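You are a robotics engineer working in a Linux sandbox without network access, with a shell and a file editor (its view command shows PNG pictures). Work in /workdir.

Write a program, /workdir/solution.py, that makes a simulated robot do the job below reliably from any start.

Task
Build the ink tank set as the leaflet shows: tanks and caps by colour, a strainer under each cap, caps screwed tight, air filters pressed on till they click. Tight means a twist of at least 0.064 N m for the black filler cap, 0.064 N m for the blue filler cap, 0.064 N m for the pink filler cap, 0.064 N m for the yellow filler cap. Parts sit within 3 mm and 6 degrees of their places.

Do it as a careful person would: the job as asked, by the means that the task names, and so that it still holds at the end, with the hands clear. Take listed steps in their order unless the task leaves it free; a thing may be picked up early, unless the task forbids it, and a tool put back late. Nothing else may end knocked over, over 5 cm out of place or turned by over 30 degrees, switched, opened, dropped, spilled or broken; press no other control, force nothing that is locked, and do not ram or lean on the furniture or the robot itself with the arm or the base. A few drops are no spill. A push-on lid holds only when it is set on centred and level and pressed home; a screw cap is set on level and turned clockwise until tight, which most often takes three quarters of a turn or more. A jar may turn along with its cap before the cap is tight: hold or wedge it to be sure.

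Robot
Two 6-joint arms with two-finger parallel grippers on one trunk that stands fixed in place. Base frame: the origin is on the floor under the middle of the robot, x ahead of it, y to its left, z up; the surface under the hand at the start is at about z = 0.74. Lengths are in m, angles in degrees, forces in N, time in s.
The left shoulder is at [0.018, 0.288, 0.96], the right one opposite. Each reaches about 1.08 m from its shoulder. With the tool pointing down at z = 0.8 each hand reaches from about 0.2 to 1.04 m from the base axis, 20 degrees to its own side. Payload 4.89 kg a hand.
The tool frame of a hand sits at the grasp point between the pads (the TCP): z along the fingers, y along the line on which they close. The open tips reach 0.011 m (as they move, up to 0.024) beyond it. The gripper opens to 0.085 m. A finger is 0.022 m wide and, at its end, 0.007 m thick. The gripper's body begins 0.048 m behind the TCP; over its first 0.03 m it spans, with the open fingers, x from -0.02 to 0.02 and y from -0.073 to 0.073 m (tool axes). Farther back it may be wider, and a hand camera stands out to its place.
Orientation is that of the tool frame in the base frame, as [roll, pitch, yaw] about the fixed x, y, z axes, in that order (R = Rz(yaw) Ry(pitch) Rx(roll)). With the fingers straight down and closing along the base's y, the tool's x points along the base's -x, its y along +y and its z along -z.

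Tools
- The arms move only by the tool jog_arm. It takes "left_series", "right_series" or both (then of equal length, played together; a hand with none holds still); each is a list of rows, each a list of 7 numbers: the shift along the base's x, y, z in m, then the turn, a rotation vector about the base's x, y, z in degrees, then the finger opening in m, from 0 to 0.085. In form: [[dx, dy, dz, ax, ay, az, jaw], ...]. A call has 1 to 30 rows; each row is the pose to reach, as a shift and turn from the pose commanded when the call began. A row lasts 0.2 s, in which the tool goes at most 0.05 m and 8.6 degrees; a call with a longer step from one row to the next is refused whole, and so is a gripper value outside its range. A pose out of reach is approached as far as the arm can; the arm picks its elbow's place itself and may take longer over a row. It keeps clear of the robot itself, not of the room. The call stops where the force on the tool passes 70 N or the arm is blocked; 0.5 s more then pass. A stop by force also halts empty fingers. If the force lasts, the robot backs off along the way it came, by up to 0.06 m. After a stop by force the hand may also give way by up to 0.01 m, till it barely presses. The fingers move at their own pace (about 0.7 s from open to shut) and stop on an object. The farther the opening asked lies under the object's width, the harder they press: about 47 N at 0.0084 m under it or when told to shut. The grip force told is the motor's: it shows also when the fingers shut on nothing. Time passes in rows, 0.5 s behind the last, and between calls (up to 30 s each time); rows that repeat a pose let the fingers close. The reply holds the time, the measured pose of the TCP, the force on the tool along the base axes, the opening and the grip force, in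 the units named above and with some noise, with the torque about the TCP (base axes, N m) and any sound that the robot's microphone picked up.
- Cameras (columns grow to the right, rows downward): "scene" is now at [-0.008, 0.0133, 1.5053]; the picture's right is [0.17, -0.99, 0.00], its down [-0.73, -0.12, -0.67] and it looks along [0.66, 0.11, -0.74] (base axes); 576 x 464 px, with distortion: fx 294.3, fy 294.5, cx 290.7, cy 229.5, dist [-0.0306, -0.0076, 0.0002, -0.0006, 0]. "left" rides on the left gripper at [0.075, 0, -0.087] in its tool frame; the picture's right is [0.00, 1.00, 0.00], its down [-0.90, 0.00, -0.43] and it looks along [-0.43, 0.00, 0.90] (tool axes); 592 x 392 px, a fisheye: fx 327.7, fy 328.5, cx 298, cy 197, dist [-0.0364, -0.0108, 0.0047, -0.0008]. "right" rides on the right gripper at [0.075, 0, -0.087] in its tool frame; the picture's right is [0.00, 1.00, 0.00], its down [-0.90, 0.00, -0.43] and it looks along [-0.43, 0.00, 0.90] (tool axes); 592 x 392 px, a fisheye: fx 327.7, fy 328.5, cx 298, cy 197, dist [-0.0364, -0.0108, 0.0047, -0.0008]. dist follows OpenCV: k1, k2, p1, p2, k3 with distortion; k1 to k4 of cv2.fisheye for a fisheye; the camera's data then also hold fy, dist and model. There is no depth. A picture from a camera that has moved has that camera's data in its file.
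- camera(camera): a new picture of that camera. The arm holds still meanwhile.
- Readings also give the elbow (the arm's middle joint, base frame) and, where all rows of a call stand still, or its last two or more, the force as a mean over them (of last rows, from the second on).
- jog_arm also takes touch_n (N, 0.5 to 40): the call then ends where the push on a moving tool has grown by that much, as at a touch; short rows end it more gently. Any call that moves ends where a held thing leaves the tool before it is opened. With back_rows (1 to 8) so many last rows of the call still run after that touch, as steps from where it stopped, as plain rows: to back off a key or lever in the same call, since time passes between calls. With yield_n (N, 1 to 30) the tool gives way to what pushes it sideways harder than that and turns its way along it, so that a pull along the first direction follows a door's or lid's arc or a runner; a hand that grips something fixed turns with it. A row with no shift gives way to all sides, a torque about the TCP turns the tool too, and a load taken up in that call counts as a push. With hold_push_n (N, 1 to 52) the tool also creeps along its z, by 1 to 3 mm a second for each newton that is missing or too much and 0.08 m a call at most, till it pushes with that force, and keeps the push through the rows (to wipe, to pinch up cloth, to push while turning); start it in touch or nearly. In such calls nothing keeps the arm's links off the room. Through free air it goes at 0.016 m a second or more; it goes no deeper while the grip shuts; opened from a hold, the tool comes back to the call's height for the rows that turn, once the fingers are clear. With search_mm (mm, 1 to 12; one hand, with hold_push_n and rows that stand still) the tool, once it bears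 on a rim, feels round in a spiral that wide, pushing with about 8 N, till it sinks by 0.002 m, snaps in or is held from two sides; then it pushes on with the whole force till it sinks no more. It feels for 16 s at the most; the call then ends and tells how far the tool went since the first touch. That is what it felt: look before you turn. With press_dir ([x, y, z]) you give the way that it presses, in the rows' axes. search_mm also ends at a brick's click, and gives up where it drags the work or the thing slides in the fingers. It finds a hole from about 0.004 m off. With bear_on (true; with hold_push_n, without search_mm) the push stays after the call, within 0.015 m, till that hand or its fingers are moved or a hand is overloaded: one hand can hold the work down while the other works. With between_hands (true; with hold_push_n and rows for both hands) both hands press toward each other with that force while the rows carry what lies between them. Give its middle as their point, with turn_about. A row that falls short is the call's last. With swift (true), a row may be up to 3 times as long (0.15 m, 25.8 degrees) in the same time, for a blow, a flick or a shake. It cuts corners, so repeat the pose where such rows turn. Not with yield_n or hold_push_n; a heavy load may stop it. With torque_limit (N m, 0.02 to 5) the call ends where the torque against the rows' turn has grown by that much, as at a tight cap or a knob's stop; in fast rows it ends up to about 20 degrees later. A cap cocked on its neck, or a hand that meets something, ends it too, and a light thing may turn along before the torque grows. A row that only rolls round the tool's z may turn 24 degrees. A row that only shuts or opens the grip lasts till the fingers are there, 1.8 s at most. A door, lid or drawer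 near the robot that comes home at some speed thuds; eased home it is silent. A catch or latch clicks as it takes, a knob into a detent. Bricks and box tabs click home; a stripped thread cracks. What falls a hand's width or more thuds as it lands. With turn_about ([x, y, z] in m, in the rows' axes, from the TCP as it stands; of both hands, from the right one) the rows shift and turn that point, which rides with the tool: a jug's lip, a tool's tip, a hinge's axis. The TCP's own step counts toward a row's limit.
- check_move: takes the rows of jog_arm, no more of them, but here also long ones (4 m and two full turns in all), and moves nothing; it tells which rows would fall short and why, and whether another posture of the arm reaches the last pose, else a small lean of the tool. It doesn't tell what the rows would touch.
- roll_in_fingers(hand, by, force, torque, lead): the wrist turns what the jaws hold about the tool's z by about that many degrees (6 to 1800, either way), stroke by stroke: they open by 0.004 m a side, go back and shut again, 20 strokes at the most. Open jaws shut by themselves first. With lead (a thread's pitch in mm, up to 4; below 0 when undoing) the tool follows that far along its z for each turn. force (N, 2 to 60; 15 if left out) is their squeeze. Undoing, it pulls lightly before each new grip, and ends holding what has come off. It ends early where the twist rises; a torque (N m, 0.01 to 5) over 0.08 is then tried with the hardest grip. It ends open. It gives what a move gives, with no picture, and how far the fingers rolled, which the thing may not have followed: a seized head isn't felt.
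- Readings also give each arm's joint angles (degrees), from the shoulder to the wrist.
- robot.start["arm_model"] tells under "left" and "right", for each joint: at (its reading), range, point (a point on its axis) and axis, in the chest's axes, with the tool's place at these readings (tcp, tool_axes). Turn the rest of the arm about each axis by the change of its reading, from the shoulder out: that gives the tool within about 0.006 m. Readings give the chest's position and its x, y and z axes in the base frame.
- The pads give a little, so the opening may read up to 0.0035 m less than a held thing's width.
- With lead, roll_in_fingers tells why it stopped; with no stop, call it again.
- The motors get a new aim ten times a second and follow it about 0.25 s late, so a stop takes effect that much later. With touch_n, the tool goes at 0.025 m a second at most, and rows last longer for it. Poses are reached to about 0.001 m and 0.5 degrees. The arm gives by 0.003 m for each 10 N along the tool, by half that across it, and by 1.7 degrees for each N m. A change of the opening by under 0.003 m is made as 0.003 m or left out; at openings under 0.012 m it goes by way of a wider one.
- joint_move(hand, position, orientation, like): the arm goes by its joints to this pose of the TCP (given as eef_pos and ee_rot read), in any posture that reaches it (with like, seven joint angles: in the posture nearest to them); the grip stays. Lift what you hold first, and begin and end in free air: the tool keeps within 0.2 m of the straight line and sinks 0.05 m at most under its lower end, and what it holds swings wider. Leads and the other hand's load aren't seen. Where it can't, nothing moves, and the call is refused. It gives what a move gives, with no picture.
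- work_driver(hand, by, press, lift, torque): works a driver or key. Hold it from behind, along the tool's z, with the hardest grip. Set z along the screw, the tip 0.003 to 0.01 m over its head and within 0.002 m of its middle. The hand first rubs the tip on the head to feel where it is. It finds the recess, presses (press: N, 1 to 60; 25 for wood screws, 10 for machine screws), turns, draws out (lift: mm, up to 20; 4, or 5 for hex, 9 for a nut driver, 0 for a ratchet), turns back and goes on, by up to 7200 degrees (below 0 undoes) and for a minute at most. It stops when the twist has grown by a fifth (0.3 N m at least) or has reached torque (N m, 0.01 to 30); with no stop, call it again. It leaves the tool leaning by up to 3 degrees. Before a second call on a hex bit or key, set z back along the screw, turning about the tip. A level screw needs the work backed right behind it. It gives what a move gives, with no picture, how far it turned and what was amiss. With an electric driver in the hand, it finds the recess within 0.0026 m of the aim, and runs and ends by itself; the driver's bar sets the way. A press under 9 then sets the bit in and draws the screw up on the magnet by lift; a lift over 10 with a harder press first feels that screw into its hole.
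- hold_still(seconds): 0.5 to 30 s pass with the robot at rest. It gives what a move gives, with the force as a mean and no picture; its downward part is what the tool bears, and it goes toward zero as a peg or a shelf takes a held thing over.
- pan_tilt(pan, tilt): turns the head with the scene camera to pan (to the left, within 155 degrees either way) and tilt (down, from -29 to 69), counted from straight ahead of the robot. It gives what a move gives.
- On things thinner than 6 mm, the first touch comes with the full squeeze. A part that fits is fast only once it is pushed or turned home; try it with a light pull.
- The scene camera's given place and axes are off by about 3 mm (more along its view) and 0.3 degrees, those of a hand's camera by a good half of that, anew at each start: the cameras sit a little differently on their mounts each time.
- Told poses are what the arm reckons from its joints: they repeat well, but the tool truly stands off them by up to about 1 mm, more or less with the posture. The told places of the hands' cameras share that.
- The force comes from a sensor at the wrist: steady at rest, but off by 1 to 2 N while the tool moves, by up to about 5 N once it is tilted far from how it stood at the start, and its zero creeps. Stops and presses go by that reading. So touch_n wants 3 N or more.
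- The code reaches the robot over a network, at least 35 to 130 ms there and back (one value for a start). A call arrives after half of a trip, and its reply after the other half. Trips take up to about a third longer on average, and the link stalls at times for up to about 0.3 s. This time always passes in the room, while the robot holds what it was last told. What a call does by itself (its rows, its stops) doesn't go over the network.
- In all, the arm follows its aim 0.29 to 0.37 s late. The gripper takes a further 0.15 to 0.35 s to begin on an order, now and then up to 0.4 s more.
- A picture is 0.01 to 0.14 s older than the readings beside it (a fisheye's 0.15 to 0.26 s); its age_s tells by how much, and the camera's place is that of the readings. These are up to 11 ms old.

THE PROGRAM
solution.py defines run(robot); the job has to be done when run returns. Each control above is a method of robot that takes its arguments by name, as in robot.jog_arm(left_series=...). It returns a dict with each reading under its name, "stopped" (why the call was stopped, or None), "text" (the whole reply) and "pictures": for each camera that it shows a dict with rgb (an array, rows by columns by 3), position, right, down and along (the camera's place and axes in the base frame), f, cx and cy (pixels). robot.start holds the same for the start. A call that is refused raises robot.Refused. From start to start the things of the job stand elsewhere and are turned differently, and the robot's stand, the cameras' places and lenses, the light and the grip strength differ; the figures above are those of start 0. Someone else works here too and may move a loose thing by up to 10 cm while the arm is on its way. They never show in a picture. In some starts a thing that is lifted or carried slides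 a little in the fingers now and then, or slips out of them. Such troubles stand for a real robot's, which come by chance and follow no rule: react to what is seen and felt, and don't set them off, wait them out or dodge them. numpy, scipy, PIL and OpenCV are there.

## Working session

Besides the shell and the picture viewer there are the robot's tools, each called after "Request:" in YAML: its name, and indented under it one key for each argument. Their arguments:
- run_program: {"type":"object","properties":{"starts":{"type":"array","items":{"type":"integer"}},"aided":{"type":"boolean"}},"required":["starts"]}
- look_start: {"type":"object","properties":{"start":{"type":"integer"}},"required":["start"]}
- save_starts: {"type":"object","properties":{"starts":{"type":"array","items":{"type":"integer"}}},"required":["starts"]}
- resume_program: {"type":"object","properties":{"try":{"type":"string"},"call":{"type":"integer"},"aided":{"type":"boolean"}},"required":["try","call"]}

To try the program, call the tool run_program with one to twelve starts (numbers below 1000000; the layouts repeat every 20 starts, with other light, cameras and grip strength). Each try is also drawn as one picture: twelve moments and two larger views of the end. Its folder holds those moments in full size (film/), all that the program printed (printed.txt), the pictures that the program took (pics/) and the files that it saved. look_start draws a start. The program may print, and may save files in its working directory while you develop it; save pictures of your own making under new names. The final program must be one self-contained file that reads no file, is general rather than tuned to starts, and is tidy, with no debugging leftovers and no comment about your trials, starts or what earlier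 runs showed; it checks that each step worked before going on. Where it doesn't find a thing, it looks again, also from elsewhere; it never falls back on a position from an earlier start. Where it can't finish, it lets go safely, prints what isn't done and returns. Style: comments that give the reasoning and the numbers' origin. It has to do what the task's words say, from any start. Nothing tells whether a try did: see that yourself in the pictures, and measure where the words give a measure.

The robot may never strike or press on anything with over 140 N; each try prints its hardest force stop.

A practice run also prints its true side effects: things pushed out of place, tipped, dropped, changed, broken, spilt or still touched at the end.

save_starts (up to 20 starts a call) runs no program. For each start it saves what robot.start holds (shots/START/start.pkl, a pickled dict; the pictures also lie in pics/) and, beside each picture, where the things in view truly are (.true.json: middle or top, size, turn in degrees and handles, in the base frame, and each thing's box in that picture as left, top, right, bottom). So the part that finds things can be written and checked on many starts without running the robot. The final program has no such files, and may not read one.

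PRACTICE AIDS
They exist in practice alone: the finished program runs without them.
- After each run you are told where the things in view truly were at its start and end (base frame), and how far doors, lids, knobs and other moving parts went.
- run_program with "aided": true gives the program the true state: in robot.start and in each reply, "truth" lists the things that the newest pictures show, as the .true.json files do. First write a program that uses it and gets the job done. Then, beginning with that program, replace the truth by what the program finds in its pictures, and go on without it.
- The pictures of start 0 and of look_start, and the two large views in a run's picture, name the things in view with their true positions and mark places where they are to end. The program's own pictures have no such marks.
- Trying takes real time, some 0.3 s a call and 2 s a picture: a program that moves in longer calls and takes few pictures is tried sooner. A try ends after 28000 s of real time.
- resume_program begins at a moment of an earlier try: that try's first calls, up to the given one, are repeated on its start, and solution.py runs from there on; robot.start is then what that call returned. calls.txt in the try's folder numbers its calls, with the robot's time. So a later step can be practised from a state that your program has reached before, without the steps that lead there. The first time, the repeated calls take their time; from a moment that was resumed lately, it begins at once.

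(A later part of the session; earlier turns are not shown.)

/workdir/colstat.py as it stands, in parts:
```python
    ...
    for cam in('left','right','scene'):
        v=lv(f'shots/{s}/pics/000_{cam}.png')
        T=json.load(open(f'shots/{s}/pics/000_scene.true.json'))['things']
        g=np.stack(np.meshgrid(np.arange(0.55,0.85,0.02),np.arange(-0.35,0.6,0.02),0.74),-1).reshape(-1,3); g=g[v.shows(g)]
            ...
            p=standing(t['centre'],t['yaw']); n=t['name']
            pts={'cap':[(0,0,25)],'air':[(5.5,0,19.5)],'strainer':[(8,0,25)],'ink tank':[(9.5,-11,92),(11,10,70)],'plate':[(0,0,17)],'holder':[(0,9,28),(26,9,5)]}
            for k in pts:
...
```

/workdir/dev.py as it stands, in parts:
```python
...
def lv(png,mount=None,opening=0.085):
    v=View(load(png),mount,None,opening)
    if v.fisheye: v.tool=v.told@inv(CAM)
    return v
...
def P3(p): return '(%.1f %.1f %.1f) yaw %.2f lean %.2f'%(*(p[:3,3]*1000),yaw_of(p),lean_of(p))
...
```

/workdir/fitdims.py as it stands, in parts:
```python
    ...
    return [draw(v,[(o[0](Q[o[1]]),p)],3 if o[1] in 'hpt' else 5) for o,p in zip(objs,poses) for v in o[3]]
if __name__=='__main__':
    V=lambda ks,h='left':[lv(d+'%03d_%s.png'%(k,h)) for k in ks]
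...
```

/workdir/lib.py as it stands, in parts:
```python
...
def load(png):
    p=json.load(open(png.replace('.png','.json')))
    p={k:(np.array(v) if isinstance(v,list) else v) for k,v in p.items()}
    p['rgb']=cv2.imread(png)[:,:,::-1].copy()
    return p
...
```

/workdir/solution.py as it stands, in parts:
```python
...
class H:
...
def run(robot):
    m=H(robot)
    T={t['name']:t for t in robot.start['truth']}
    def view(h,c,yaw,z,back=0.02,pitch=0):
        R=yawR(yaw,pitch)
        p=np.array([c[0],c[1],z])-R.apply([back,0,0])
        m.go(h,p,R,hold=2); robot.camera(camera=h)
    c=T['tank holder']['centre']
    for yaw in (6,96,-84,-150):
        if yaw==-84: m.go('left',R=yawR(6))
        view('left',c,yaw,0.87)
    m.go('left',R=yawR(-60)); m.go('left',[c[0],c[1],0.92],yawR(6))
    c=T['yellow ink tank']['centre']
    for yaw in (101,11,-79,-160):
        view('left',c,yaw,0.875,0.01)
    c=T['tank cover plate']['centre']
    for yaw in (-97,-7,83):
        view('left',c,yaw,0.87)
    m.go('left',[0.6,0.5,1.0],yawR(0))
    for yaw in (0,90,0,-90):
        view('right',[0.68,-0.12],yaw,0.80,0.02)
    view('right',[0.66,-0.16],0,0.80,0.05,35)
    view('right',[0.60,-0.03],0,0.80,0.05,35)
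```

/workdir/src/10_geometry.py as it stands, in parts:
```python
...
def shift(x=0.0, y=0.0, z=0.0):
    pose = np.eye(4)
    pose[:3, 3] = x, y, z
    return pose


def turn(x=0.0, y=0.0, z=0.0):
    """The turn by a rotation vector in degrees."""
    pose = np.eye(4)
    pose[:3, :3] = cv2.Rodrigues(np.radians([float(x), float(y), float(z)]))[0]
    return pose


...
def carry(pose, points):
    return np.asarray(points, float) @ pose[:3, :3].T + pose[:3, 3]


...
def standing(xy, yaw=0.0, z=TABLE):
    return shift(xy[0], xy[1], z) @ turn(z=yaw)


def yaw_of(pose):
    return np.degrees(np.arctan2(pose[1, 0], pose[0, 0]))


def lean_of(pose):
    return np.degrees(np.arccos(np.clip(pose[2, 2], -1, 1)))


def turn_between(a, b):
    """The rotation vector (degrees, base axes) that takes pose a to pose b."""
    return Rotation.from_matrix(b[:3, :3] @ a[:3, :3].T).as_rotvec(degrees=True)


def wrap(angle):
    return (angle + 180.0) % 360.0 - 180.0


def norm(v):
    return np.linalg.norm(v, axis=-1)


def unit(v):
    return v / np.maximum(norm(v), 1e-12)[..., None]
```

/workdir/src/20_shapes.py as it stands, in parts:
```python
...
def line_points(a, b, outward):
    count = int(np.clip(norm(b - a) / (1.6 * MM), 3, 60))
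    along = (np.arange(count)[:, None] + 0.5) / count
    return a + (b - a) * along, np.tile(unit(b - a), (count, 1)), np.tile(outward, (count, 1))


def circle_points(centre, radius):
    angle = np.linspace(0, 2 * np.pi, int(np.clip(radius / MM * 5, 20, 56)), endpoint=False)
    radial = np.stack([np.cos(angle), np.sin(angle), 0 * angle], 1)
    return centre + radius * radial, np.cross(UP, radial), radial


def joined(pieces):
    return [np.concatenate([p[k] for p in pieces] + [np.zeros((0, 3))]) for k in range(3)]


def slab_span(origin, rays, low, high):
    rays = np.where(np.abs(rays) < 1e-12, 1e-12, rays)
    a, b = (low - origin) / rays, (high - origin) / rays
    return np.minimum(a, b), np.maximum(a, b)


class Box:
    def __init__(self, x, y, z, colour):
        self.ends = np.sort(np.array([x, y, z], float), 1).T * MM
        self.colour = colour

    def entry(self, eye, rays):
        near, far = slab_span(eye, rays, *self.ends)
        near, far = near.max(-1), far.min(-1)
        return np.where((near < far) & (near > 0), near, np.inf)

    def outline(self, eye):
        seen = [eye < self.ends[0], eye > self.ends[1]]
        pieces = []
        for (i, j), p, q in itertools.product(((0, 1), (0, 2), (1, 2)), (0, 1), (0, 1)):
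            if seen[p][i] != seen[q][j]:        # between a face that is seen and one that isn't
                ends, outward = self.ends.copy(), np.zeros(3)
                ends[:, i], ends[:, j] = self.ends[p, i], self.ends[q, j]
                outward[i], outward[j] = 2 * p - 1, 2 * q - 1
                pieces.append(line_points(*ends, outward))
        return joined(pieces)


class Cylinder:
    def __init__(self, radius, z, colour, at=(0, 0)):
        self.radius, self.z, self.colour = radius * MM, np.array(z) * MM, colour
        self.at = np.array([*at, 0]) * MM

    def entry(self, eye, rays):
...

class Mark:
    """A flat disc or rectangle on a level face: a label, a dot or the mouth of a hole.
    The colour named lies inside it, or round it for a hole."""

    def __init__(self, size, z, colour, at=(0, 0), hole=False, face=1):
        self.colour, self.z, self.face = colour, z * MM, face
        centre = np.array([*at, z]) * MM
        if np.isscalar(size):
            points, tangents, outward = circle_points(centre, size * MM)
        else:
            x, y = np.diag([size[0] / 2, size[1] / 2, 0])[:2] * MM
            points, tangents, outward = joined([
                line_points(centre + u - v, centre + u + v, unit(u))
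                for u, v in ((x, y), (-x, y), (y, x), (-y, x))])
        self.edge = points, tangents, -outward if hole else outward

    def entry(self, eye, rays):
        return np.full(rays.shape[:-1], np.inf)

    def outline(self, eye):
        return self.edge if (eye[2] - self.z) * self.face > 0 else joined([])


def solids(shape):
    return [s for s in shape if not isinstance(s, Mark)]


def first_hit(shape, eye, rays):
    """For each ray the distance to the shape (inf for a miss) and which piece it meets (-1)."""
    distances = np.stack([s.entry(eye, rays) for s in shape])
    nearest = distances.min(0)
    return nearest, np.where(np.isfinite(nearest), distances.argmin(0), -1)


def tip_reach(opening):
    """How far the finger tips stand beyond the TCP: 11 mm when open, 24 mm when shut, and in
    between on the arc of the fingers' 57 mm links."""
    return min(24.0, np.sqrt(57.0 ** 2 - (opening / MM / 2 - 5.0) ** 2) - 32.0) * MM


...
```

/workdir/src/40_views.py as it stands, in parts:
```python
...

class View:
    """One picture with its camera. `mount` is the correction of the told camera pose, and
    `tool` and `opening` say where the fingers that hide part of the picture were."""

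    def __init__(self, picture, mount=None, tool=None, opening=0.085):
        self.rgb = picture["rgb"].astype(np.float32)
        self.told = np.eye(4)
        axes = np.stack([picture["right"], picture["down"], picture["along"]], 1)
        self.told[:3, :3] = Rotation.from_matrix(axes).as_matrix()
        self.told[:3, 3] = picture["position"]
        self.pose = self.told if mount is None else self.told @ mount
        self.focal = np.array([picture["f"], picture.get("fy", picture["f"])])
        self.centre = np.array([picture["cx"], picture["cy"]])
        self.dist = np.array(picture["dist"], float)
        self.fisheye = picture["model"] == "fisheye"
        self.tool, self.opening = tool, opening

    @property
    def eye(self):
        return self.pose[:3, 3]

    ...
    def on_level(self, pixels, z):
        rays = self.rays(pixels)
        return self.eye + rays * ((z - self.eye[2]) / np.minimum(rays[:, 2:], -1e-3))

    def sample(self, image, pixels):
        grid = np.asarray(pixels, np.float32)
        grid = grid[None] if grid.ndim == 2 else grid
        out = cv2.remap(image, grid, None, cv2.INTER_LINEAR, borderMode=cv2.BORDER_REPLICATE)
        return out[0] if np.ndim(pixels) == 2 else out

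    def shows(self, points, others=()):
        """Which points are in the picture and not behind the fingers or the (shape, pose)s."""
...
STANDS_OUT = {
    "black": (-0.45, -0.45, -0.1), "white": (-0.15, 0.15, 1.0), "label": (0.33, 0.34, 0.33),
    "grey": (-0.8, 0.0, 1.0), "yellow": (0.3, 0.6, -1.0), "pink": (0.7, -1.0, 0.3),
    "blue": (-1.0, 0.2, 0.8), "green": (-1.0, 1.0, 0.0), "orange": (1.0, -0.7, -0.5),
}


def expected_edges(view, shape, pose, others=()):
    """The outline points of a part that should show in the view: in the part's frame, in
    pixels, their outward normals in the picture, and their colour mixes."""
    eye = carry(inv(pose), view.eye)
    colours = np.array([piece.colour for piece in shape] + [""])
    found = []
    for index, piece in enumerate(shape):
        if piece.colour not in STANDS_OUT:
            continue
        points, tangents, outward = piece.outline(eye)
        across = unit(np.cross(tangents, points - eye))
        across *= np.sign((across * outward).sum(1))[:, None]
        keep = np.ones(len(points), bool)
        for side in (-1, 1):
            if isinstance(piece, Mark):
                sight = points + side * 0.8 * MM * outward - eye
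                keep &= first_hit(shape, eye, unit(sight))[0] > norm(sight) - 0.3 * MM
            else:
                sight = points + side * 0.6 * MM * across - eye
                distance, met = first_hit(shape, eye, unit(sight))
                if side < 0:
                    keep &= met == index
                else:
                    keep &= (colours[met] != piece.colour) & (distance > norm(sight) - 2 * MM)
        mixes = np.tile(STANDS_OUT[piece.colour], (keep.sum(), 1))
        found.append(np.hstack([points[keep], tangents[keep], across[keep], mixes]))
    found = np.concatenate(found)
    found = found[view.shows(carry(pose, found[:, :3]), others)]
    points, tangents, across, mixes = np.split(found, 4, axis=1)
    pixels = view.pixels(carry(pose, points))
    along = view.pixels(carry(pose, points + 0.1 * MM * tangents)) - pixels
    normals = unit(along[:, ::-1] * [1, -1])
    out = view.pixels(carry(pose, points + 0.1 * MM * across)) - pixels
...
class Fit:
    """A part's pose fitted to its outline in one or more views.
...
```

View /workdir/v/a.png

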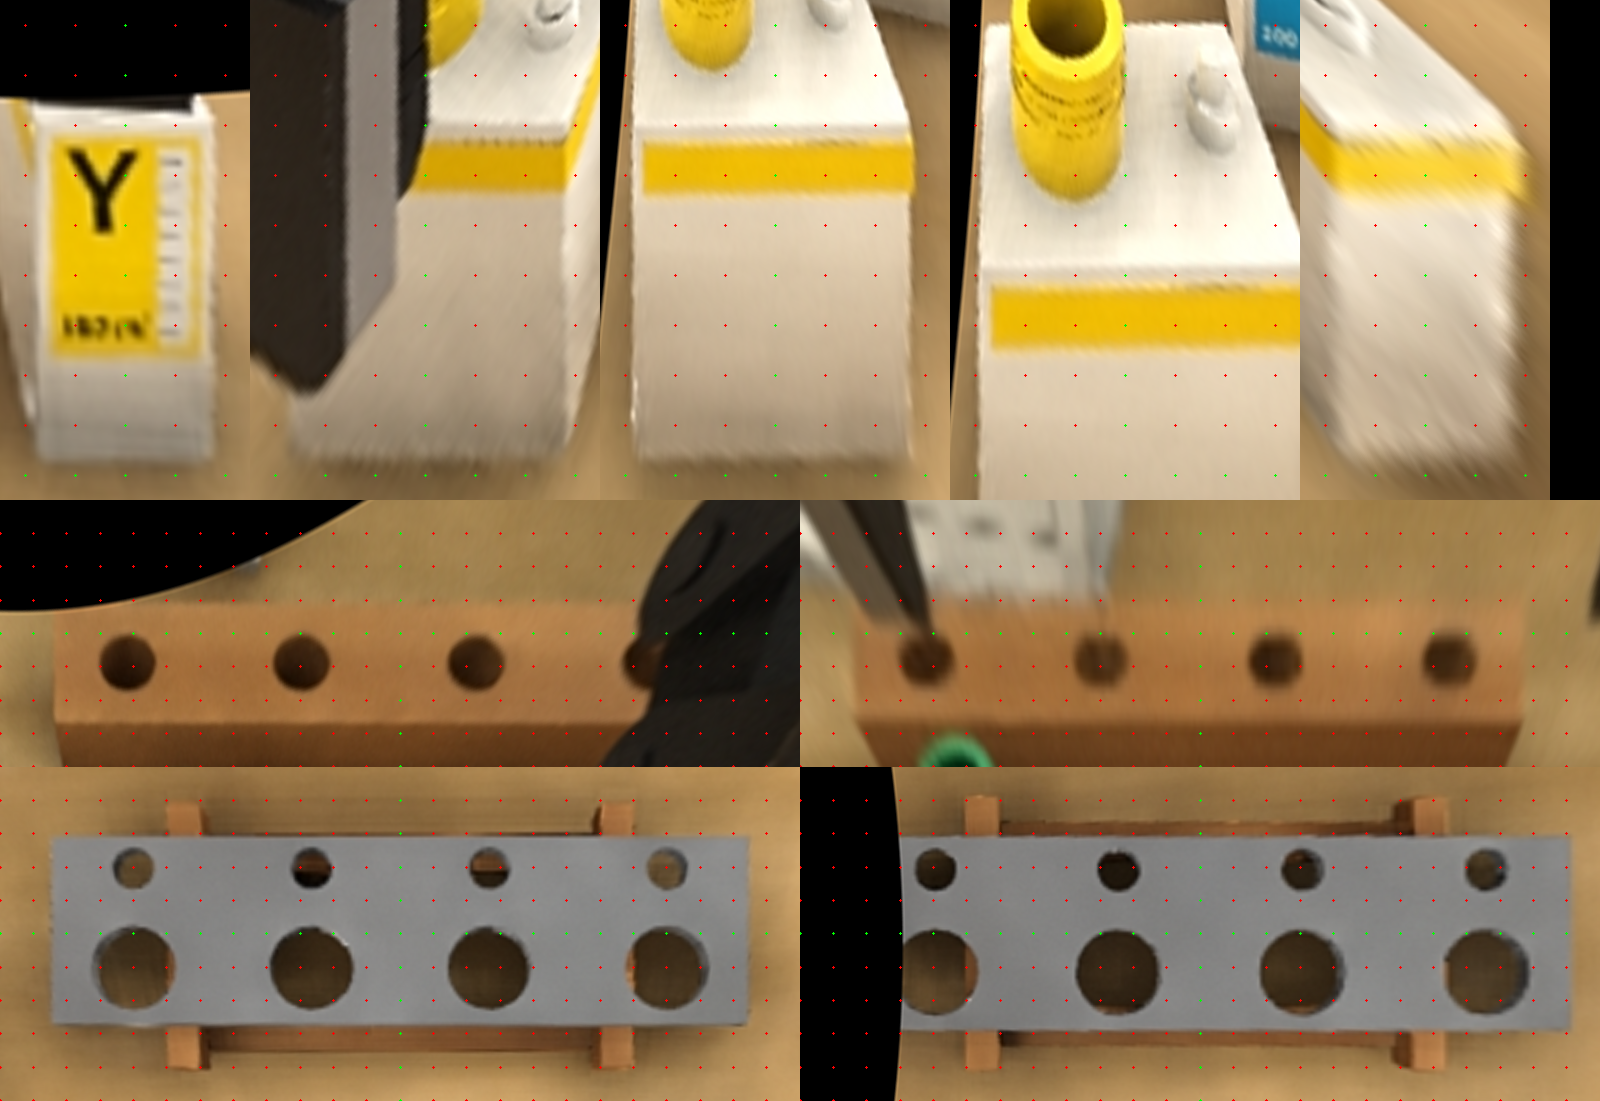

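```bash
cd /workdir; python3 - <<'E'
s=open('src/20_shapes.py').read()
a=s.index('class Mark:'); b=s.index('def first_hit')
s=s[:a]+'''class Mark:
    """A flat disc (size: its radius) or rectangle on a face: a label, a dot or a hole's mouth.
    `edge` names the colour by which its outline is found, which lies round it for a hole."""

    def __init__(self, size, at, colour, edge=None, hole=False, facing=(0, 0, 0)):
        self.frame = shift(*np.array(at) * MM) @ turn(*facing)
        self.size, self.colour, self.edge = np.array(size) * MM, colour, edge
        if np.isscalar(size):
            points, tangents, outward = circle_points(np.zeros(3), self.size)
        else:
            x, y = np.diag([*self.size / 2, 0])[:2]
            points, tangents, outward = joined([line_points(u - v, u + v, unit(u))
                                                for u, v in ((x, y), (-x, y), (y, x), (-y, x))])
        axes = self.frame[:3, :3].T
        self.rim = carry(self.frame, points), tangents @ axes, outward @ axes * (-1 if hole else 1)

    def entry(self, eye, rays):
        eye, rays = carry(inv(self.frame), eye), rays @ self.frame[:3, :3]
        distance = -eye[2] / np.minimum(rays[..., 2], -1e-9)
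        spot = eye[:2] + rays[..., :2] * distance[..., None]
        inside = (np.abs(spot) < self.size / 2).all(-1) if self.size.ndim else norm(spot) < self.size
        return np.where(inside & (distance > 0), distance - 0.01 * MM, np.inf)

    def outline(self, eye):
        return self.rim if carry(inv(self.frame), eye)[2] > 0 else joined([])

    def gap(self, points):
        return np.full(len(points), np.inf)


'''+s[b:]
s=s.replace('''        self.colour = colour

    def entry(self, eye, rays):
        near, far = slab_span(eye, rays, *self.ends)''','''        self.colour = self.edge = colour

    def gap(self, points):
        return outside(np.abs(points - self.ends.mean(0)) - (self.ends[1] - self.ends[0]) / 2)

    def entry(self, eye, rays):
        near, far = slab_span(eye, rays, *self.ends)''')
s=s.replace('''        self.radius, self.z, self.colour = radius * MM, np.array(z) * MM, colour
        self.at = np.array([*at, 0]) * MM
''','''        self.radius, self.z, self.at = radius * MM, np.array(z) * MM, np.array([*at, 0]) * MM
        self.colour = self.edge = colour

    def gap(self, points):
        return outside(np.stack([norm((points - self.at)[:, :2]) - self.radius,
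                                 np.abs(points[:, 2] - self.z.mean()) - np.ptp(self.z) / 2], 1))
''')
s=s.replace('''class Box:''','''def outside(excess):
    """The distance to a solid (below 0 inside it), from how far a point passes each of its bounds."""
    return norm(np.maximum(excess, 0)) + np.minimum(excess.max(-1), 0)


class Box:''')
open('src/20_shapes.py','w').write(s)

s=open('src/40_views.py').read()
s=s.replace('''        if piece.colour not in STANDS_OUT:
            continue''','''        if piece.edge not in STANDS_OUT:
            continue''').replace("STANDS_OUT[piece.colour]","STANDS_OUT[piece.edge]")
s=s.replace('''"orange": (1.0, -0.7, -0.5),
''','''"orange": (1.0, -0.7, -0.5),
    "mesh": (-0.8, 0.0, 1.0),
''')
s=s.replace('''        self.tool, self.opening = tool, opening

''','''        self.tool, self.opening = tool, opening
        self.rgb *= WOOD / table_colour(self.rgb)
        self.colours = colour_shares(cv2.GaussianBlur(self.rgb, (0, 0), 0.7))

''')
s=s.replace('''class View:''','''WOOD = np.array([195.0, 155.0, 100.0], np.float32)    # every picture is scaled to this table colour


def table_colour(rgb):
    """The table fills much of every picture, so it serves as the white balance card."""
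    r, g, b = (rgb[::4, ::4].reshape(-1, 3) + 1).T
    tan = (r > 70) & (np.abs(g / r - 0.79) < 0.1) & (np.abs(b / r - 0.52) < 0.16)
    return np.median(np.stack([r, g, b], 1)[tan], 0) if tan.mean() > 0.03 else WOOD


def colour_shares(rgb):
    """How well (0 to 1) each pixel has each colour. The limits lie between the table's ratios
    (green / red 0.79, blue / red 0.51) and the parts', as they show in light and shade."""
    def rising(value, low, high):
        return np.clip((value - low) / (high - low), 0, 1)

    r, g, b = np.moveaxis(rgb + 4, -1, 0)
    top = np.maximum(np.maximum(r, g), b)
    neutral = rising(np.minimum(np.minimum(r, g), b) / top, 0.60, 0.70)
    lit = rising(top, 45, 65)
    shares = {
        "yellow": rising(b / g, 0.56, 0.44) * rising(g / r, 0.66, 0.73) * rising(g / r, 1.12, 1.02)
        * rising(top, 90, 120),
        "orange": rising(g / r, 0.73, 0.67) * rising(b / g, 0.9, 0.78) * rising(top, 80, 110),
        "pink": rising(g / r, 0.68, 0.56) * rising(b / g, 0.9, 1.1) * lit,
        "blue": rising(b / r, 1.25, 1.6) * rising(b / g, 0.9, 1.05) * lit,
        "green": rising(g / r, 1.0, 1.15) * rising(b / g, 0.92, 0.82) * rising(top, 25, 40),
        "white": neutral * rising(top, 125, 160),
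        "grey": rising(b / r, 0.78, 0.88) * rising(b / r, 1.4, 1.25) * rising(g / r, 0.8, 0.88)
        * rising(top, 88, 104) * rising(top, 215, 185),
        "black": np.maximum(neutral * rising(top, 120, 100), rising(top, 72, 55)),
        "table": rising(np.abs(g / r - 0.79), 0.1, 0.06) * rising(np.abs(b / r - 0.5), 0.17, 0.12)
        * rising(top, 70, 90),
    }
    shares["brown"] = rising(g / r, 0.74, 0.70) * rising(b / g, 0.9, 0.78) * lit
    return shares


class View:''')
open('src/40_views.py','w').write(s)
E
cat > src/30_parts.py <<'E'


# ---------------------------------------------------------------- the parts
# Sizes are in mm, measured in close pictures. Each frame has its origin under the part's middle,
# z up, and -y toward the front of the finished set (the holder's label ledge).

INKS = ("black", "blue", "pink", "yellow")      # the leaflet's order, K C M Y
BAYS = (-78, -26, 26, 78)                       # x of the bays' middles
BAY_FLOOR, RIM = 4, 28                          # heights in the holder
SHOULDER, NECK_TOP, STUB_TOP = 70, 92, 85       # heights on a tank
NECK_Y, STUB_Y = -11, 18
PLATE_THICK = 5
COLLAR = 17                                     # a strainer hangs by its collar, from this height


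class Part:
    """A thing on the table. `colour` is the one to look for first, `anchor` the middle of that
    colour, `rests` the ways in which it can lie (the usual one first), and `pose` where it is."""

    def __init__(self, kind, name, shape, colour, anchor, rests, is_round=False):
        self.kind, self.name, self.shape, self.colour = kind, name, shape, colour
        self.anchor, self.rests, self.is_round = np.array(anchor) * MM, rests, is_round
        grid = np.stack(np.meshgrid(*[(-1, 1)] * 3), -1).reshape(-1, 3)
        self.corners = np.concatenate(
            [s.ends.mean(0) + grid * np.ptp(s.ends, axis=0) / 2 if isinstance(s, Box) else
             s.at + s.z.mean() * UP + grid * [s.radius, s.radius, np.ptp(s.z) / 2]
             for s in shape if not isinstance(s, Mark)])
        self.pose = None
        self.fitted = False

    def gap(self, points):
        local = carry(inv(self.pose), points)
        return min(piece.gap(local).min() for piece in self.shape)


def lying(height, *rotation):
    return shift(z=height * MM) @ turn(*rotation)


def make_holder():
    shape = [Box((-104.5, 104.5), (-34.4, 34.4), (0, RIM), "black"),
             Box((-104.5, 104.5), (-52.4, -34), (0, 6), "black")]
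    shape += [Mark((32.5, 15.7), (x, -43.5, 6), ink, "label") for x, ink in zip(BAYS, INKS)]
    return Part("holder", "holder", shape, "black", (0, 0, 20), [np.eye(4)])


def make_tank(ink):
    shape = [Box((-17.9, 17.9), (-27.9, 27.9), (3, SHOULDER), "white"),
             Box((-15, 15), (-25, 25), (0, 3), None),
             Cylinder(11, (SHOULDER, NECK_TOP), ink, at=(0, NECK_Y)),
             Cylinder(3.5, (SHOULDER, STUB_TOP), None, at=(0, STUB_Y)),
             Mark(7.8, (0, NECK_Y, NECK_TOP), None, None if ink == "black" else ink, hole=True),
             Mark((30, 45), (0, -27.9, 45.5), None, facing=(90, 0, 0)),
             Mark((35.8, 10), (0, 27.9, 61), ink, facing=(-90, 0, 0))]
    shape += [Mark((10, 53.8), (side * 17.9, 1, 61), ink, facing=(0, side * 90, 0))
              for side in (-1, 1)]
    rests = [np.eye(4), lying(18, 0, 90, 0), lying(18, 0, -90, 0),
             lying(28, 90, 0, 0), lying(28, -90, 0, 0)]
    return Part("tank", ink + " tank", shape, ink, (0, NECK_Y, 84), rests)


def make_plate():
    shape = [Box((-102, 102), (-27.5, 27.5), (0, PLATE_THICK), "grey")]
    for x, (y, radius) in itertools.product(BAYS, ((NECK_Y, 12), (STUB_Y, 5.8))):
        shape += [Mark(radius, (x, y, PLATE_THICK), "hole", "grey", hole=True),
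                  Mark(radius, (x, y, 0), "hole", "grey", hole=True, facing=(180, 0, 0))]
    return Part("plate", "cover plate", shape, "grey", (0, 0, 2.5), [lying(12), np.eye(4)])


def make_strainer():
    shape = [Cylinder(10, (COLLAR, 25), "green"), Cylinder(6.4, (0, COLLAR), "mesh"),
             Mark(6.3, (0, 0, 25), None)]
    rests = [np.eye(4), lying(25, 180, 0, 0), lying(6.3, 0, 78, 0)]
    return Part("strainer", "strainer", shape, "green", (0, 0, 22), rests, True)


def make_cap(ink):
    rests = [np.eye(4), lying(24.6, 180, 0, 0), lying(14.4, 0, 90, 0)]
    shape = [Cylinder(14.4, (0, 24.6), ink), Mark(12, (0, 0, 0), None, facing=(180, 0, 0))]
    return Part("cap", ink + " cap", shape, ink, (0, 0, 13), rests, True)


def make_filter():
    shape = [Cylinder(8.6, (8.7, 19.5), "orange"), Cylinder(6.9, (0, 8.7), "orange"),
             Mark(2.6, (0, 0, 20), None, "white"), Mark(4, (0, 0, 0), None, facing=(180, 0, 0))]
    rests = [np.eye(4), lying(19.5, 180, 0, 0), lying(8.6, 0, 90, 0)]
    return Part("filter", "air filter", shape, "orange", (0, 0, 11), rests, True)


def make_rack():
    shape = [Box((-100, 100), (-18, 18), (0, 17), "brown")]
    shape += [Mark(8, (x, 0, 17), None) for x in BAYS]
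    return Part("rack", "strainer rack", shape, "brown", (0, 0, 12), [np.eye(4)])


def make_stand():
    """The two rails on which the plate lies at first, and the low battens between them."""
    shape = [Box((x - 6, x + 6), (-40, 40), (0, 12), "brown") for x in (-64, 64)]
    shape += [Box((-64, 64), (y - 5, y + 5), (0, 4), "brown") for y in (-29, 29)]
    return Part("stand", "plate stand", shape, "brown", (0, 0, 4), [np.eye(4)])


def make_leaflet():
    """An A3 sheet that leans back by 30 degrees; the box behind it stands for its easel."""
    shape = [Box((-210, 210), (0, 4), (0, 307), "paper")]
    return Part("leaflet", "leaflet", shape, "white", (0, 0, 150), [turn(x=-30)])
E
cat > src/50_search.py <<'E'


# ---------------------------------------------------------------- finding a part in a picture

WORKPLACE = np.array([[0.25, -0.65], [1.25, 0.95]])       # x, y bounds of the table, with room
ON_TABLE = (6, 6, 0.3, 0.3, 0.3, 6)                       # freedoms of a fit, mm and degrees
ROUND_ON_TABLE = (6, 6, 0.3, 0.3, 0.3, 0)


def free_pixels(view, others):
    """The share of each pixel that is not taken by the fingers or by things already known."""
    height, width = view.rgb.shape[:2]
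    pixels = np.stack(np.meshgrid(np.arange(0.5, width, 2), np.arange(0.5, height, 2)), -1)
    spots = view.on_level(pixels.reshape(-1, 2), TABLE)
    free = view.shows(spots, others) & ((spots[:, :2] > WORKPLACE[0] - 0.2)
                                        & (spots[:, :2] < WORKPLACE[1] + 0.2)).all(1)
    return cv2.resize(free.reshape(pixels.shape[:2]).astype(np.float32), (width, height))


class Matcher:
    """Compares a part, painted in its colours, with the picture round one pixel."""

    SIZE, SLACK = 26, 9      # the painted patch's radius and how far it is slid, in cells

    def __init__(self, view, part, pixel, free):
        self.view, self.part, self.pixel = view, part, pixel
        distance = norm(view.on_level([pixel], TABLE + part.anchor[2])[0] - view.eye)
        radius = norm(part.corners - part.anchor).max() * view.focal[0] / distance
        self.cell = (1.15 * radius + 4) / self.SIZE
        steps = np.arange(-self.SIZE - self.SLACK, self.SIZE + self.SLACK + 1) * self.cell
        grid = pixel + np.stack(np.meshgrid(steps, steps), -1)
        inner = grid[self.SLACK:-self.SLACK, self.SLACK:-self.SLACK]
        self.rays = view.rays(inner.reshape(-1, 2)).reshape(*inner.shape[:2], 3)
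        self.free = view.sample(free, grid)
        self.names = np.array([piece.colour or "any" for piece in part.shape] + [""])
        self.shares = {}
        for colour in set(self.names) & {"paper", *view.colours}:
            image = view.colours["white" if colour == "paper" else colour]
            image = cv2.blur(image, (max(1, round(self.cell)),) * 2)
            self.shares[colour] = view.sample(image, grid) * self.free

    def placed(self, rest, yaw, pixel):
        pose = standing((0, 0), yaw) @ rest
        anchor = carry(pose, self.part.anchor)
        return shift(*(self.view.on_level([pixel], anchor[2])[0] - anchor)) @ pose

    def match(self, rest, yaw):
        """The best overlap (0 to 1) of each colour's painted and seen area, and its pixel."""
        def summed(image, mask):
            return np.maximum(cv2.matchTemplate(image, mask.astype(np.float32), cv2.TM_CCORR), 0)

        pose = self.placed(rest, yaw, self.pixel)
        met = first_hit(self.part.shape, carry(inv(pose), self.view.eye), self.rays @ pose[:3, :3])[1]
        painted = self.names[met]
        halo = ndimage.binary_dilation(met >= 0, iterations=5) & (painted != "any")
        total = weights = 1e-6
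        for colour, share in self.shares.items():
            own = painted == colour
            if own.sum() > 3:
                area = summed(self.free, own)
                overlap = summed(share, own) / (area + summed(share, halo & ~own) + 1)
                total, weights = total + overlap * np.sqrt(area), weights + np.sqrt(area)
        in_view = summed(self.free, met >= 0) / max((met >= 0).sum(), 1)
        score = total / np.maximum(weights, 1) * np.minimum(in_view / 0.75, 1)
        row, column = np.unravel_index(score.argmax(), score.shape)
        return score[row, column], self.pixel + (np.array([column, row]) - self.SLACK) * self.cell


def colour_patches(view, part, free, near, within):
    """The middles of the patches that have the part's colour and aren't far too small for it."""
    mask = (view.colours[part.colour] * free > 0.5).astype(np.uint8)
    if part.kind in ("holder", "plate", "rack", "leaflet"):
        mask = cv2.morphologyEx(mask, cv2.MORPH_OPEN, np.ones((3, 3), np.uint8))
    _, _, stats, middles = cv2.connectedComponentsWithStats(mask)
    if len(middles) < 2:
        return []
    spots = view.on_level(middles[1:], TABLE + part.anchor[2])
    areas = stats[1:, cv2.CC_STAT_AREA] * (norm(spots - view.eye) / view.focal[0] / MM) ** 2
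    least = {"holder": 4000, "plate": 2000, "rack": 1500, "leaflet": 10000}.get(part.kind, 70)  # mm2
    good = (areas > least) & ((spots[:, :2] > WORKPLACE[0]) & (spots[:, :2] < WORKPLACE[1])).all(1)
    if near is not None:
        good &= norm(spots[:, :2] - near[:2]) < within
    return middles[1:][good][np.argsort(-areas[good])][:14]


def search(view, part, others=(), near=None, within=0.2, rests=None):
    """Where the part may be in the view, best first: (overlap, share of its outline found, pose)."""
    free = free_pixels(view, others)
    found = []
    for pixel in colour_patches(view, part, free, near, within):
        matcher = Matcher(view, part, pixel, free)
        trials = []
        for rest in part.rests[:1] if rests is None else rests:
            spins = part.is_round and abs(rest[2, 2]) > 0.99
            for yaw in [0] if spins else range(0, 360, 15):
                trials.append((*matcher.match(rest, yaw), rest, yaw, spins))
        overlap, pixel, rest, yaw, spins = max(trials, key=lambda trial: trial[0])
        if overlap < 0.3:
            continue
        for step in (6, 3, 1.5):
            matcher = Matcher(view, part, pixel, free)
            overlap, pixel, yaw = max(((*matcher.match(rest, yaw + k * step), yaw + k * step)
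                                       for k in ([0] if spins else (-1, 0, 1))), key=lambda t: t[0])
        pose = matcher.placed(rest, yaw, pixel)
        outline = 1.0
        if any(piece.edge in STANDS_OUT for piece in part.shape):
            fit = Fit([view], part.shape, pose, resting_freedom(part, pose), (5, 3, 2, 2), others)
            outline, pose = fit.score, fit.pose
        found.append((float(overlap), outline, pose))
    return sorted(found, key=lambda f: -f[0] * f[1])


def resting_freedom(part, pose):
    """A resting part may be off along the table and about the vertical, and hardly otherwise."""
    vertical = np.abs(pose[2, :3])
    freedom = np.r_[np.where(vertical > 0.9, 0.3, 6.0), np.where(vertical > 0.9, 6.0, 0.3)]
    if part.is_round:
        freedom[5] = 0
    return freedom
E
cat > t_search.py <<'E'
from dev import *
import time,sys
NAME={'holder':'tank holder','cover plate':'tank cover plate','strainer':'ink strainer','air filter':'air filter'}
def tname(p): return NAME.get(p.name) or p.name.replace(' tank',' ink tank').replace(' cap',' filler cap')
def tpose(t):
    p=standing(t['centre'],t['yaw'],t['foot_top_z'][0])
    return p@shift(0,0.009) if 'holder' in t['name'] else p
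if __name__=='__main__':
  parts=[make_holder(),make_plate(),*map(make_tank,INKS),*map(make_cap,INKS),make_strainer(),make_filter()]
  import collections; good=collections.defaultdict(list); bad=collections.defaultdict(list)
  for s in range(20):
    T=json.load(open(f'shots/{s}/pics/000_scene.true.json'))['things']
    for cam in('left','right'):
        v=lv(f'shots/{s}/pics/000_{cam}.png'); t0=time.time()
        for p in parts:
            F=search(v,p); tt=[tpose(t) for t in T if t['name']==tname(p)]
            if not tt: continue
            for t in tt:
                vis=v.shows(carry(t,p.corners)).mean()
                m=[f for f in F if norm(f[2][:2,3]-t[:2,3])<0.012 and (p.is_round or abs(wrap(yaw_of(f[2])-yaw_of(t)))<8)]
                if m: good[p.name].append((m[0][0],m[0][1],1000*norm(m[0][2][:2,3]-t[:2,3])))
                elif vis>0.9: print('miss',s,cam,p.name,P3(t),[(round(f[0],2),round(f[1],2),P3(f[2])) for f in F if norm(f[2][:2,3]-t[:2,3])<0.05])
            for f in F:
                if not any(norm(f[2][:2,3]-t[:2,3])<0.012 for t in tt): bad[p.name].append((round(f[0],2),round(f[1],2),s,cam,(f[2][:2,3]*1000).round().tolist()))
    print(s,time.time()-t0,flush=True) if s==0 else 0
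  for k in good:
    g=np.array(good[k]); print(k,len(g),'pct5',np.percentile(g,5,0),'med',np.median(g,0),'max',g.max(0))
    print('   bad',sorted(bad[k],key=lambda b:-b[0]*b[1])[:4] if k!='air filter' else sorted(bad[k],key=lambda b:-b[0]*b[1])[22:34])
E
export OMP_NUM_THREADS=1 OPENBLAS_NUM_THREADS=1; time python3 t_search.py
```

```text
miss 0 left holder (687.0 155.9 740.0) yaw -84.00 lean 0.00 [(0.86, 0.7, '(685.2 155.9 740.1) yaw 95.99 lean 0.02')]
0 2.644775867462158
miss 5 left holder (812.2 123.8 740.0) yaw -65.00 lean 0.00 [(0.85, 0.52, '(809.7 119.4 740.0) yaw 114.85 lean 0.03')]
miss 7 right holder (684.8 174.0 740.0) yaw 1.00 lean 0.00 [(0.85, 0.6, '(687.8 170.2 740.0) yaw -178.99 lean 0.04')]
miss 10 right holder (606.3 263.8 740.0) yaw 11.00 lean 0.00 [(0.84, 0.63, '(612.3 256.7 740.0) yaw -169.01 lean 0.02')]
miss 12 left holder (635.0 129.2 740.0) yaw -89.00 lean 0.00 [(0.85, 0.47, '(628.5 128.0 739.9) yaw 91.24 lean 0.07')]
miss 17 left air filter (567.0 -128.0 740.0) yaw 109.00 lean 0.00 [(0.77, 1.0, '(569.1 -165.5 740.0) yaw 0.00 lean 0.01')]
black tank 18 pct5 [0.48 0.69 1.57] med [0.64 0.86 3.43] max [0.79 0.99 6.57]
   bad [(0.55, 0.99, 11, 'left', [470.0, 297.0]), (0.59, 0.91, 18, 'left', [586.0, 303.0]), (0.5, 1.0, 10, 'left', [606.0, 477.0]), (0.52, 0.95, 19, 'left', [535.0, 233.0])]
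blue tank 17 pct5 [0.61 0.76 0.77] med [0.68 0.91 2.88] max [0.78 1.   4.24]
   bad [(0.36, 0.37, 18, 'left', [871.0, 134.0]), (0.37, 0.34, 2, 'right', [837.0, -5.0]), (0.39, 0.29, 4, 'left', [913.0, 139.0]), (0.37, 0.29, 19, 'left', [857.0, 895.0])]
yellow tank 18 pct5 [0.53 0.66 1.04] med [0.69 0.92 3.14] max [0.75 1.   5.37]
   bad [(0.44, 0.46, 3, 'left', [660.0, 392.0]), (0.39, 0.38, 2, 'right', [837.0, -8.0]), (0.35, 0.23, 10, 'left', [932.0, 240.0]), (0.33, 0.17, 4, 'left', [918.0, 136.0])]
black cap 35 pct5 [0.54 0.9  0.91] med [0.83 1.   3.05] max [0.9  1.   5.93]
   bad [(0.88, 1.0, 14, 'left', [579.0, 551.0]), (0.86, 1.0, 13, 'left', [479.0, 489.0]), (0.85, 1.0, 10, 'left', [644.0, 752.0]), (0.85, 1.0, 10, 'left', [644.0, 752.0])]
blue cap 31 pct5 [0.82 0.94 0.98] med [0.91 1.   2.79] max [0.94 1.   7.19]
   bad [(0.9, 1.0, 0, 'left', [655.0, 516.0]), (0.9, 1.0, 0, 'left', [654.0, 516.0]), (0.88, 1.0, 9, 'left', [562.0, 283.0]), (0.87, 1.0, 9, 'left', [562.0, 283.0])]
pink cap 39 pct5 [0.78 0.87 0.93] med [0.93 1.   3.06] max [0.96 1.   5.52]
   bad [(0.9, 1.0, 10, 'left', [809.0, 808.0]), (0.9, 1.0, 13, 'left', [629.0, 633.0]), (0.89, 1.0, 4, 'left', [878.0, 649.0]), (0.87, 1.0, 11, 'left', [764.0, 786.0])]
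strainer 115 pct5 [0.75 0.75 0.87] med [0.8  1.   2.99] max [0.88 1.   8.26]
   bad []
air filter 112 pct5 [0.72 0.96 0.85] med [0.79 1.   3.19] max [0.87 1.   7.32]
   bad [(0.81, 0.96, 16, 'right', [749.0, -271.0]), (0.77, 1.0, 0, 'right', [658.0, -286.0]), (0.77, 1.0, 17, 'left', [569.0, -166.0]), (0.78, 0.98, 1, 'left', [464.0, -248.0]), (0.78, 0.98, 3, 'left', [722.0, -264.0]), (0.76, 1.0, 2, 'right', [629.0, -277.0]), (0.76, 1.0, 15, 'right', [733.0, -243.0]), (0.8, 0.95, 16, 'left', [749.0, -273.0]), (0.78, 0.95, 0, 'left', [659.0, -288.0]), (0.7, 1.0, 11, 'left', [609.0, -138.0]), (0.69, 1.0, 7, 'right', [617.0, -236.0]), (0.69, 1.0, 10, 'left', [644.0, -117.0])]
holder 25 pct5 [0.73 0.65 0.97] med [0.79 0.82 3.28] max [0.92 0.98 6.03]
   bad [(0.79, 0.72, 4, 'right', [653.0, 172.0]), (0.81, 0.7, 16, 'right', [619.0, 167.0]), (0.75, 0.4, 5, 'right', [797.0, 141.0]), (0.36, 0.43, 19, 'left', [793.0, 881.0])]
cover plate 11 pct5 [0.7  0.74 1.94] med [0.8  0.84 3.85] max [0.84 0.98 6.02]
   bad [(0.37, 0.27, 16, 'left', [761.0, 420.0]), (0.45, 0.17, 10, 'left', [977.0, 458.0]), (0.45, 0.14, 19, 'left', [849.0, 422.0]), (0.42, 0.14, 15, 'left', [1001.0, 204.0])]
pink tank 14 pct5 [0.54 0.57 2.1 ] med [0.71 0.83 3.19] max [0.75 0.91 7.14]
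   bad [(0.53, 0.42, 0, 'left', [791.0, 616.0]), (0.41, 0.44, 1, 'right', [795.0, 151.0]), (0.36, 0.5, 10, 'left', [976.0, 462.0]), (0.33, 0.42, 2, 'left', [899.0, 361.0])]
real	2m30.997s
user	2m29.163s
sys	0m0.521s
```

```bash
cd /workdir; python3 - <<'E'
s=open('src/50_search.py').read()
a=s.index("        overlap, pixel, rest, yaw, spins = max(trials"); b=s.index("    return sorted(found")
s=s[:a]+'''        trials.sort(key=lambda trial: -trial[0])
        # The holder and the plate look much the same from both ends: the outline has to decide.
        turned = [t for t in trials if abs(wrap(t[3] - trials[0][3])) > 150]
        for trial in trials[:1] + turned[:part.kind in ("holder", "plate")]:
            if trial[0] > 0.3:
                found.append(refined(view, part, others, free, *trial[1:]))
'''+s[b:]
s=s.replace('''def resting_freedom''','''def refined(view, part, others, free, pixel, rest, yaw, spins):
    for step in (6, 3, 1.5):
        matcher = Matcher(view, part, pixel, free)
        overlap, pixel, yaw = max(((*matcher.match(rest, yaw + k * step), yaw + k * step)
                                   for k in ([0] if spins else (-1, 0, 1))), key=lambda t: t[0])
    pose = matcher.placed(rest, yaw, pixel)
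    if not any(piece.edge in STANDS_OUT for piece in part.shape):
        return float(overlap), 1.0, pose
    fit = Fit([view], part.shape, pose, resting_freedom(part, pose), (5, 3, 2, 2), others)
    return float(overlap), fit.score, fit.pose


def resting_freedom''')
s=s.replace('''        total = weights = 1e-6
''','''        total = weights = telling = 1e-6
''').replace('''weights + np.sqrt(area)
''','''weights + np.sqrt(area)
                if colour == self.part.colour or colour == "paper":
                    telling = overlap
''').replace("score = total / np.maximum(weights, 1) * np","score = np.sqrt(telling * total / np.maximum(weights, 1)) * np")
open('src/50_search.py','w').write(s)
E
cat > src/60_hand.py <<'E'


# ---------------------------------------------------------------- moving a hand

DOWN = np.diag([-1.0, 1.0, -1.0, 1.0])     # the tool pointing down, its camera toward the robot
OPEN = 0.085


def tool_at(point, yaw=0.0, pitch=0.0):
    """A tool pose; `pitch` swings the fingers forward, away from the camera's side."""
    return shift(*point) @ turn(z=yaw) @ turn(y=-pitch) @ DOWN


def tool_yaw(tool):
    return np.degrees(np.arctan2(-tool[0, 1], tool[1, 1]))


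def raised(pose, height):
    return shift(z=height) @ pose


def at_height(pose, z):
    return raised(pose, z - pose[2, 3])


class Hand:
    """One arm with its gripper and camera. The arm's sizes are those of robot.start["arm_model"]:
    links of 0.425 and 0.392 m, a wrist 0.133 m to the side, 0.1 m out and 0.242 m to the TCP."""

    def __init__(self, robot, name, readings):
        self.robot, self.name, self.readings = robot, name, readings
        self.side = 1 if name == "left" else -1
        self.base = np.array(robot.start["arm_model"][name]["point"][0]) + robot.start["chest position"]
        self.jaw = OPEN
        self.mount = np.eye(4)
        self.calibrated = False

    def reading(self, key):
        return self.readings[f"{self.name}_{key}"]

    @property
    def pose(self):
        pose = shift(*self.reading("eef_pos"))
        pose[:3, :3] = Rotation.from_euler("xyz", self.reading("ee_rot"), degrees=True).as_matrix()
        return pose

    @property
    def width(self):
        return self.reading("gripper_width")

    @property
    def force(self):
        return np.array(self.reading("contact_force"))

    def call(self, tool, **arguments):
        reply = getattr(self.robot, tool)(**arguments)
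        self.readings.update(reply)
        return reply

    def heading(self, tool):
        """The direction in which the arm points when the tool has this pose."""
        x, y, _ = carry(tool, [0, 0, -0.242]) - self.base
        return np.degrees(np.arctan2(y, x) + self.side * np.arcsin(min(0.133 / np.hypot(x, y), 1)))

    def roll(self, tool):
        """The last joint's angle, which has to stay within 175 degrees."""
        return wrap(tool_yaw(tool) - self.heading(tool))

    def reaches(self, tool):
        heading = np.radians(self.heading(tool))
        normal = np.array([-np.sin(heading), np.cos(heading), 0])
        wrist = carry(tool, [0, 0, -0.242]) - 0.1 * unit(np.cross(tool[:3, 2], normal)) - self.base
        stretch = norm(wrist - normal * (wrist @ normal))
        return 0.2 < stretch < 0.803 and abs(self.roll(tool)) < 171     # the elbow stays bent

    def path(self, start, goal, pace=0.045, turn_pace=8.0):
        """The poses of the rows from start to goal, turning the way that the last joint allows."""
        yaws = tool_yaw(start), tool_yaw(goal)
        swing = self.roll(goal) - self.roll(start) + wrap(self.heading(goal) - self.heading(start))
        tilts = [turn_between(DOWN, turn(z=-yaw) @ pose) for yaw, pose in zip(yaws, (start, goal))]
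        way = goal[:3, 3] - start[:3, 3]
        count = int(max(norm(way) / pace, np.hypot(swing, norm(tilts[1] - tilts[0])) / turn_pace)) + 1
        return [shift(*start[:3, 3] + way * s) @ turn(z=yaws[0] + swing * s)
                @ turn(*tilts[0] + (tilts[1] - tilts[0]) * s) @ DOWN
                for s in np.arange(1, count + 1) / count]

    def follow(self, poses, **options):
        """Play poses as rows, in calls short enough to turn less than half a turn each."""
        start = self.pose
        for first in range(0, len(poses), 21):
            chunk = poses[first:first + 21]
            rows = [[*map(float, pose[:3, 3] - start[:3, 3]), *map(float, turn_between(start, pose)),
                     float(self.jaw)] for pose in chunk]
            reply = self.call("jog_arm", **{self.name + "_series": rows}, **options)
            if reply["stopped"]:
                break
            start = chunk[-1]
        return reply

    def move(self, *goals, pace=0.045, rest=0, **options):
        poses = [self.pose]
        for goal in goals:
            poses += self.path(poses[-1], goal, pace)
        return self.follow(poses[1:] + poses[-1:] * rest, **options)

    def set_jaw(self, opening):
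        self.jaw = float(np.clip(opening, 0, OPEN))
        return self.follow([self.pose] * 3)

    def look(self):
        picture = self.robot.camera(camera=self.name)["pictures"][self.name]
        return View(picture, self.mount, self.pose, self.width)
E
cat > exp1.py <<'E'

def P3(p): return '(%.1f %.1f %.1f) yaw %.2f lean %.2f'%(*(p[:3,3]*1000),yaw_of(p),lean_of(p))
np.set_printoptions(precision=2,suppress=True,linewidth=160)
def say(h,tag,r):
    extra=[l for l in r['text'].split('\n') if not l.startswith(('left_','right_','chest','head','clock','left joints','right joints','truth'))]
    print(tag,'t',r['clock'],'pos',np.array(h.reading('eef_pos'))*1000,h.reading('ee_rot'),'F',h.force,'T',h.reading('ft_torque'),'w',h.width,h.reading('grasp_force'),'stop',r['stopped'],[e[:300] for e in extra])
def tp(t):
    p=standing(t['centre'],t['yaw'],t['foot_top_z'][0])
    return p@shift(0,0.009) if 'holder' in t['name'] else p
def run(robot):
    R=dict(robot.start); L=Hand(robot,'left',R); Rh=Hand(robot,'right',R)
    T={t['name']:t for t in robot.start['truth']}
    holder=make_holder(); holder.pose=tp(T['tank holder'])
    c=holder.pose[:3,3]; vs=[]
    for yaw,z,b in ((-90,0.93,0.0),(0,0.88,0.02),(90,0.90,0.02)):
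        t=tool_at([c[0],c[1],z],yaw)@shift(-b); say(L,'cal',L.move(t,rest=2)); vs.append(L.look())
    f=Fit(vs,holder.shape,holder.pose,(6,6,0.5,0.1,0.1,3),mount_freedom=(1.7,1.7,2.5,.2,.2,.2))
    L.mount=f.mount; holder.pose=f.pose; print('cal',f.score,P3(f.pose),f.mount[:3,3]*1000,turn_between(np.eye(4),f.mount))
    placed=[]
    for ink,bx in zip(INKS,BAYS):
        tank=make_tank(ink); tank.pose=tp(T[ink+' ink tank'])
        seat=holder.pose@shift(bx*MM,0,BAY_FLOOR*MM)
        grips=[shift(z=0.063)@turn(z=a)@DOWN for a in(0,180)]
        g=min(grips,key=lambda g:max(abs(L.roll(tank.pose@g)),abs(L.roll(seat@g))))
        L.jaw=0.075
        say(L,'over',L.move(at_height(L.pose,0.93),at_height(tank.pose@g,0.93),at_height(tank.pose@g,0.865),rest=2))
        f=Fit([L.look()],tank.shape,tank.pose,ON_TABLE); print(ink,f.score,P3(f.pose),f.step); tank.pose=f.pose
        say(L,'down',L.move(at_height(tank.pose@g,0.86),tank.pose@g,pace=0.02))
        say(L,'grip',L.set_jaw(0.05))
        say(L,'lift',L.move(at_height(L.pose,0.93),rest=2))
        held=inv(g)
        f=Fit([L.look()],tank.shape,L.pose@held,(3,1,2,1,5,1)); print(' held',f.score,f.step)
        say(L,'carry',L.move(at_height(seat@g,0.93),raised(seat@g,0.034),rest=2))
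        v=L.look()
        f=Fit([v],tank.shape,L.pose@held,(3,1,2,1,5,1)); print(' held',f.score,f.step); held=inv(L.pose)@f.pose
        f=Fit([v],holder.shape,holder.pose,(1,1,0.2,0.1,0.1,0.3),others=[(tank.shape,f.pose)]+placed); print(' holder',f.score,f.count,f.step)
        seat=f.pose@shift(bx*MM,0,BAY_FLOOR*MM)
        goal=seat@inv(held)
        say(L,'align',L.move(raised(goal,0.030))); print(P3(raised(goal,0.03)))
        say(L,'in',L.move(raised(goal,0.004),pace=0.002,touch_n=5,rest=2))
        if L.pose[2,3]<goal[2,3]+0.01:
            say(L,'seat',L.move(raised(goal,-0.004),pace=0.0007,touch_n=4))
            say(L,'still',L.call('hold_still',seconds=0.5))
        else:
            say(L,'search',L.follow([L.pose]*3,hold_push_n=6,search_mm=3))
        say(L,'open',L.set_jaw(0.066))
        say(L,'up',L.move(at_height(L.pose,0.89),rest=2))
        f=Fit([L.look()],tank.shape,seat,(2,2,2,1,1,2),others=[(holder.shape,holder.pose)]+placed); print(' seated',f.score,f.step)
        placed.append((tank.shape,f.pose))
    plate=make_plate(); plate.pose=tp(T['tank cover plate'])
    seat=holder.pose@shift(0,0,(BAY_FLOOR+SHOULDER)*MM)
    grips=[shift(z=tip_reach(0.055)-0.002)@turn(z=a)@DOWN for a in(0,180)]
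    g=min(grips,key=lambda g:max(abs(L.roll(plate.pose@g)),abs(L.roll(seat@g))))
    L.jaw=0.07
    say(L,'over',L.move(at_height(L.pose,0.93),at_height(plate.pose@g,0.93),at_height(plate.pose@g,0.84),rest=2))
    f=Fit([L.look()],plate.shape,plate.pose,ON_TABLE); print('plate',f.score,P3(f.pose),f.step); plate.pose=f.pose
    say(L,'down',L.move(at_height(plate.pose@g,0.83),plate.pose@g,pace=0.02))
    say(L,'grip',L.set_jaw(0.049))
    say(L,'lift',L.move(at_height(L.pose,0.90),rest=2))
    held=inv(g)
    f=Fit([L.look()],plate.shape,L.pose@held,(3,1,2,1,5,1)); print(' held',f.score,f.step)
    say(L,'carry',L.move(at_height(seat@g,0.90),raised(seat@g,0.034),rest=2))
    v=L.look()
    f=Fit([v],plate.shape,L.pose@held,(3,1,2,1,5,1)); print(' held',f.score,f.step); held=inv(L.pose)@f.pose
    goal=seat@inv(held)
    say(L,'align',L.move(raised(goal,0.028)))
    say(L,'in',L.move(raised(goal,-0.002),pace=0.001,touch_n=5,rest=2))
    L.look()
    say(L,'open',L.set_jaw(0.066))
    say(L,'up',L.move(at_height(L.pose,0.92),rest=2))
    f=Fit([L.look()],plate.shape,seat,(2,2,5,3,3,2),others=placed); print(' seated',f.score,f.step)
    say(L,'side',L.move(tool_at([c[0],c[1],0.88],6,0)@shift(-0.02),rest=2)); L.look()
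    say(L,'side',L.move(tool_at([c[0]+0.01,c[1],0.885],6,30),rest=2)); L.look()
E
cat src/*.py exp1.py > solution.py
```

```text
(no output)
```

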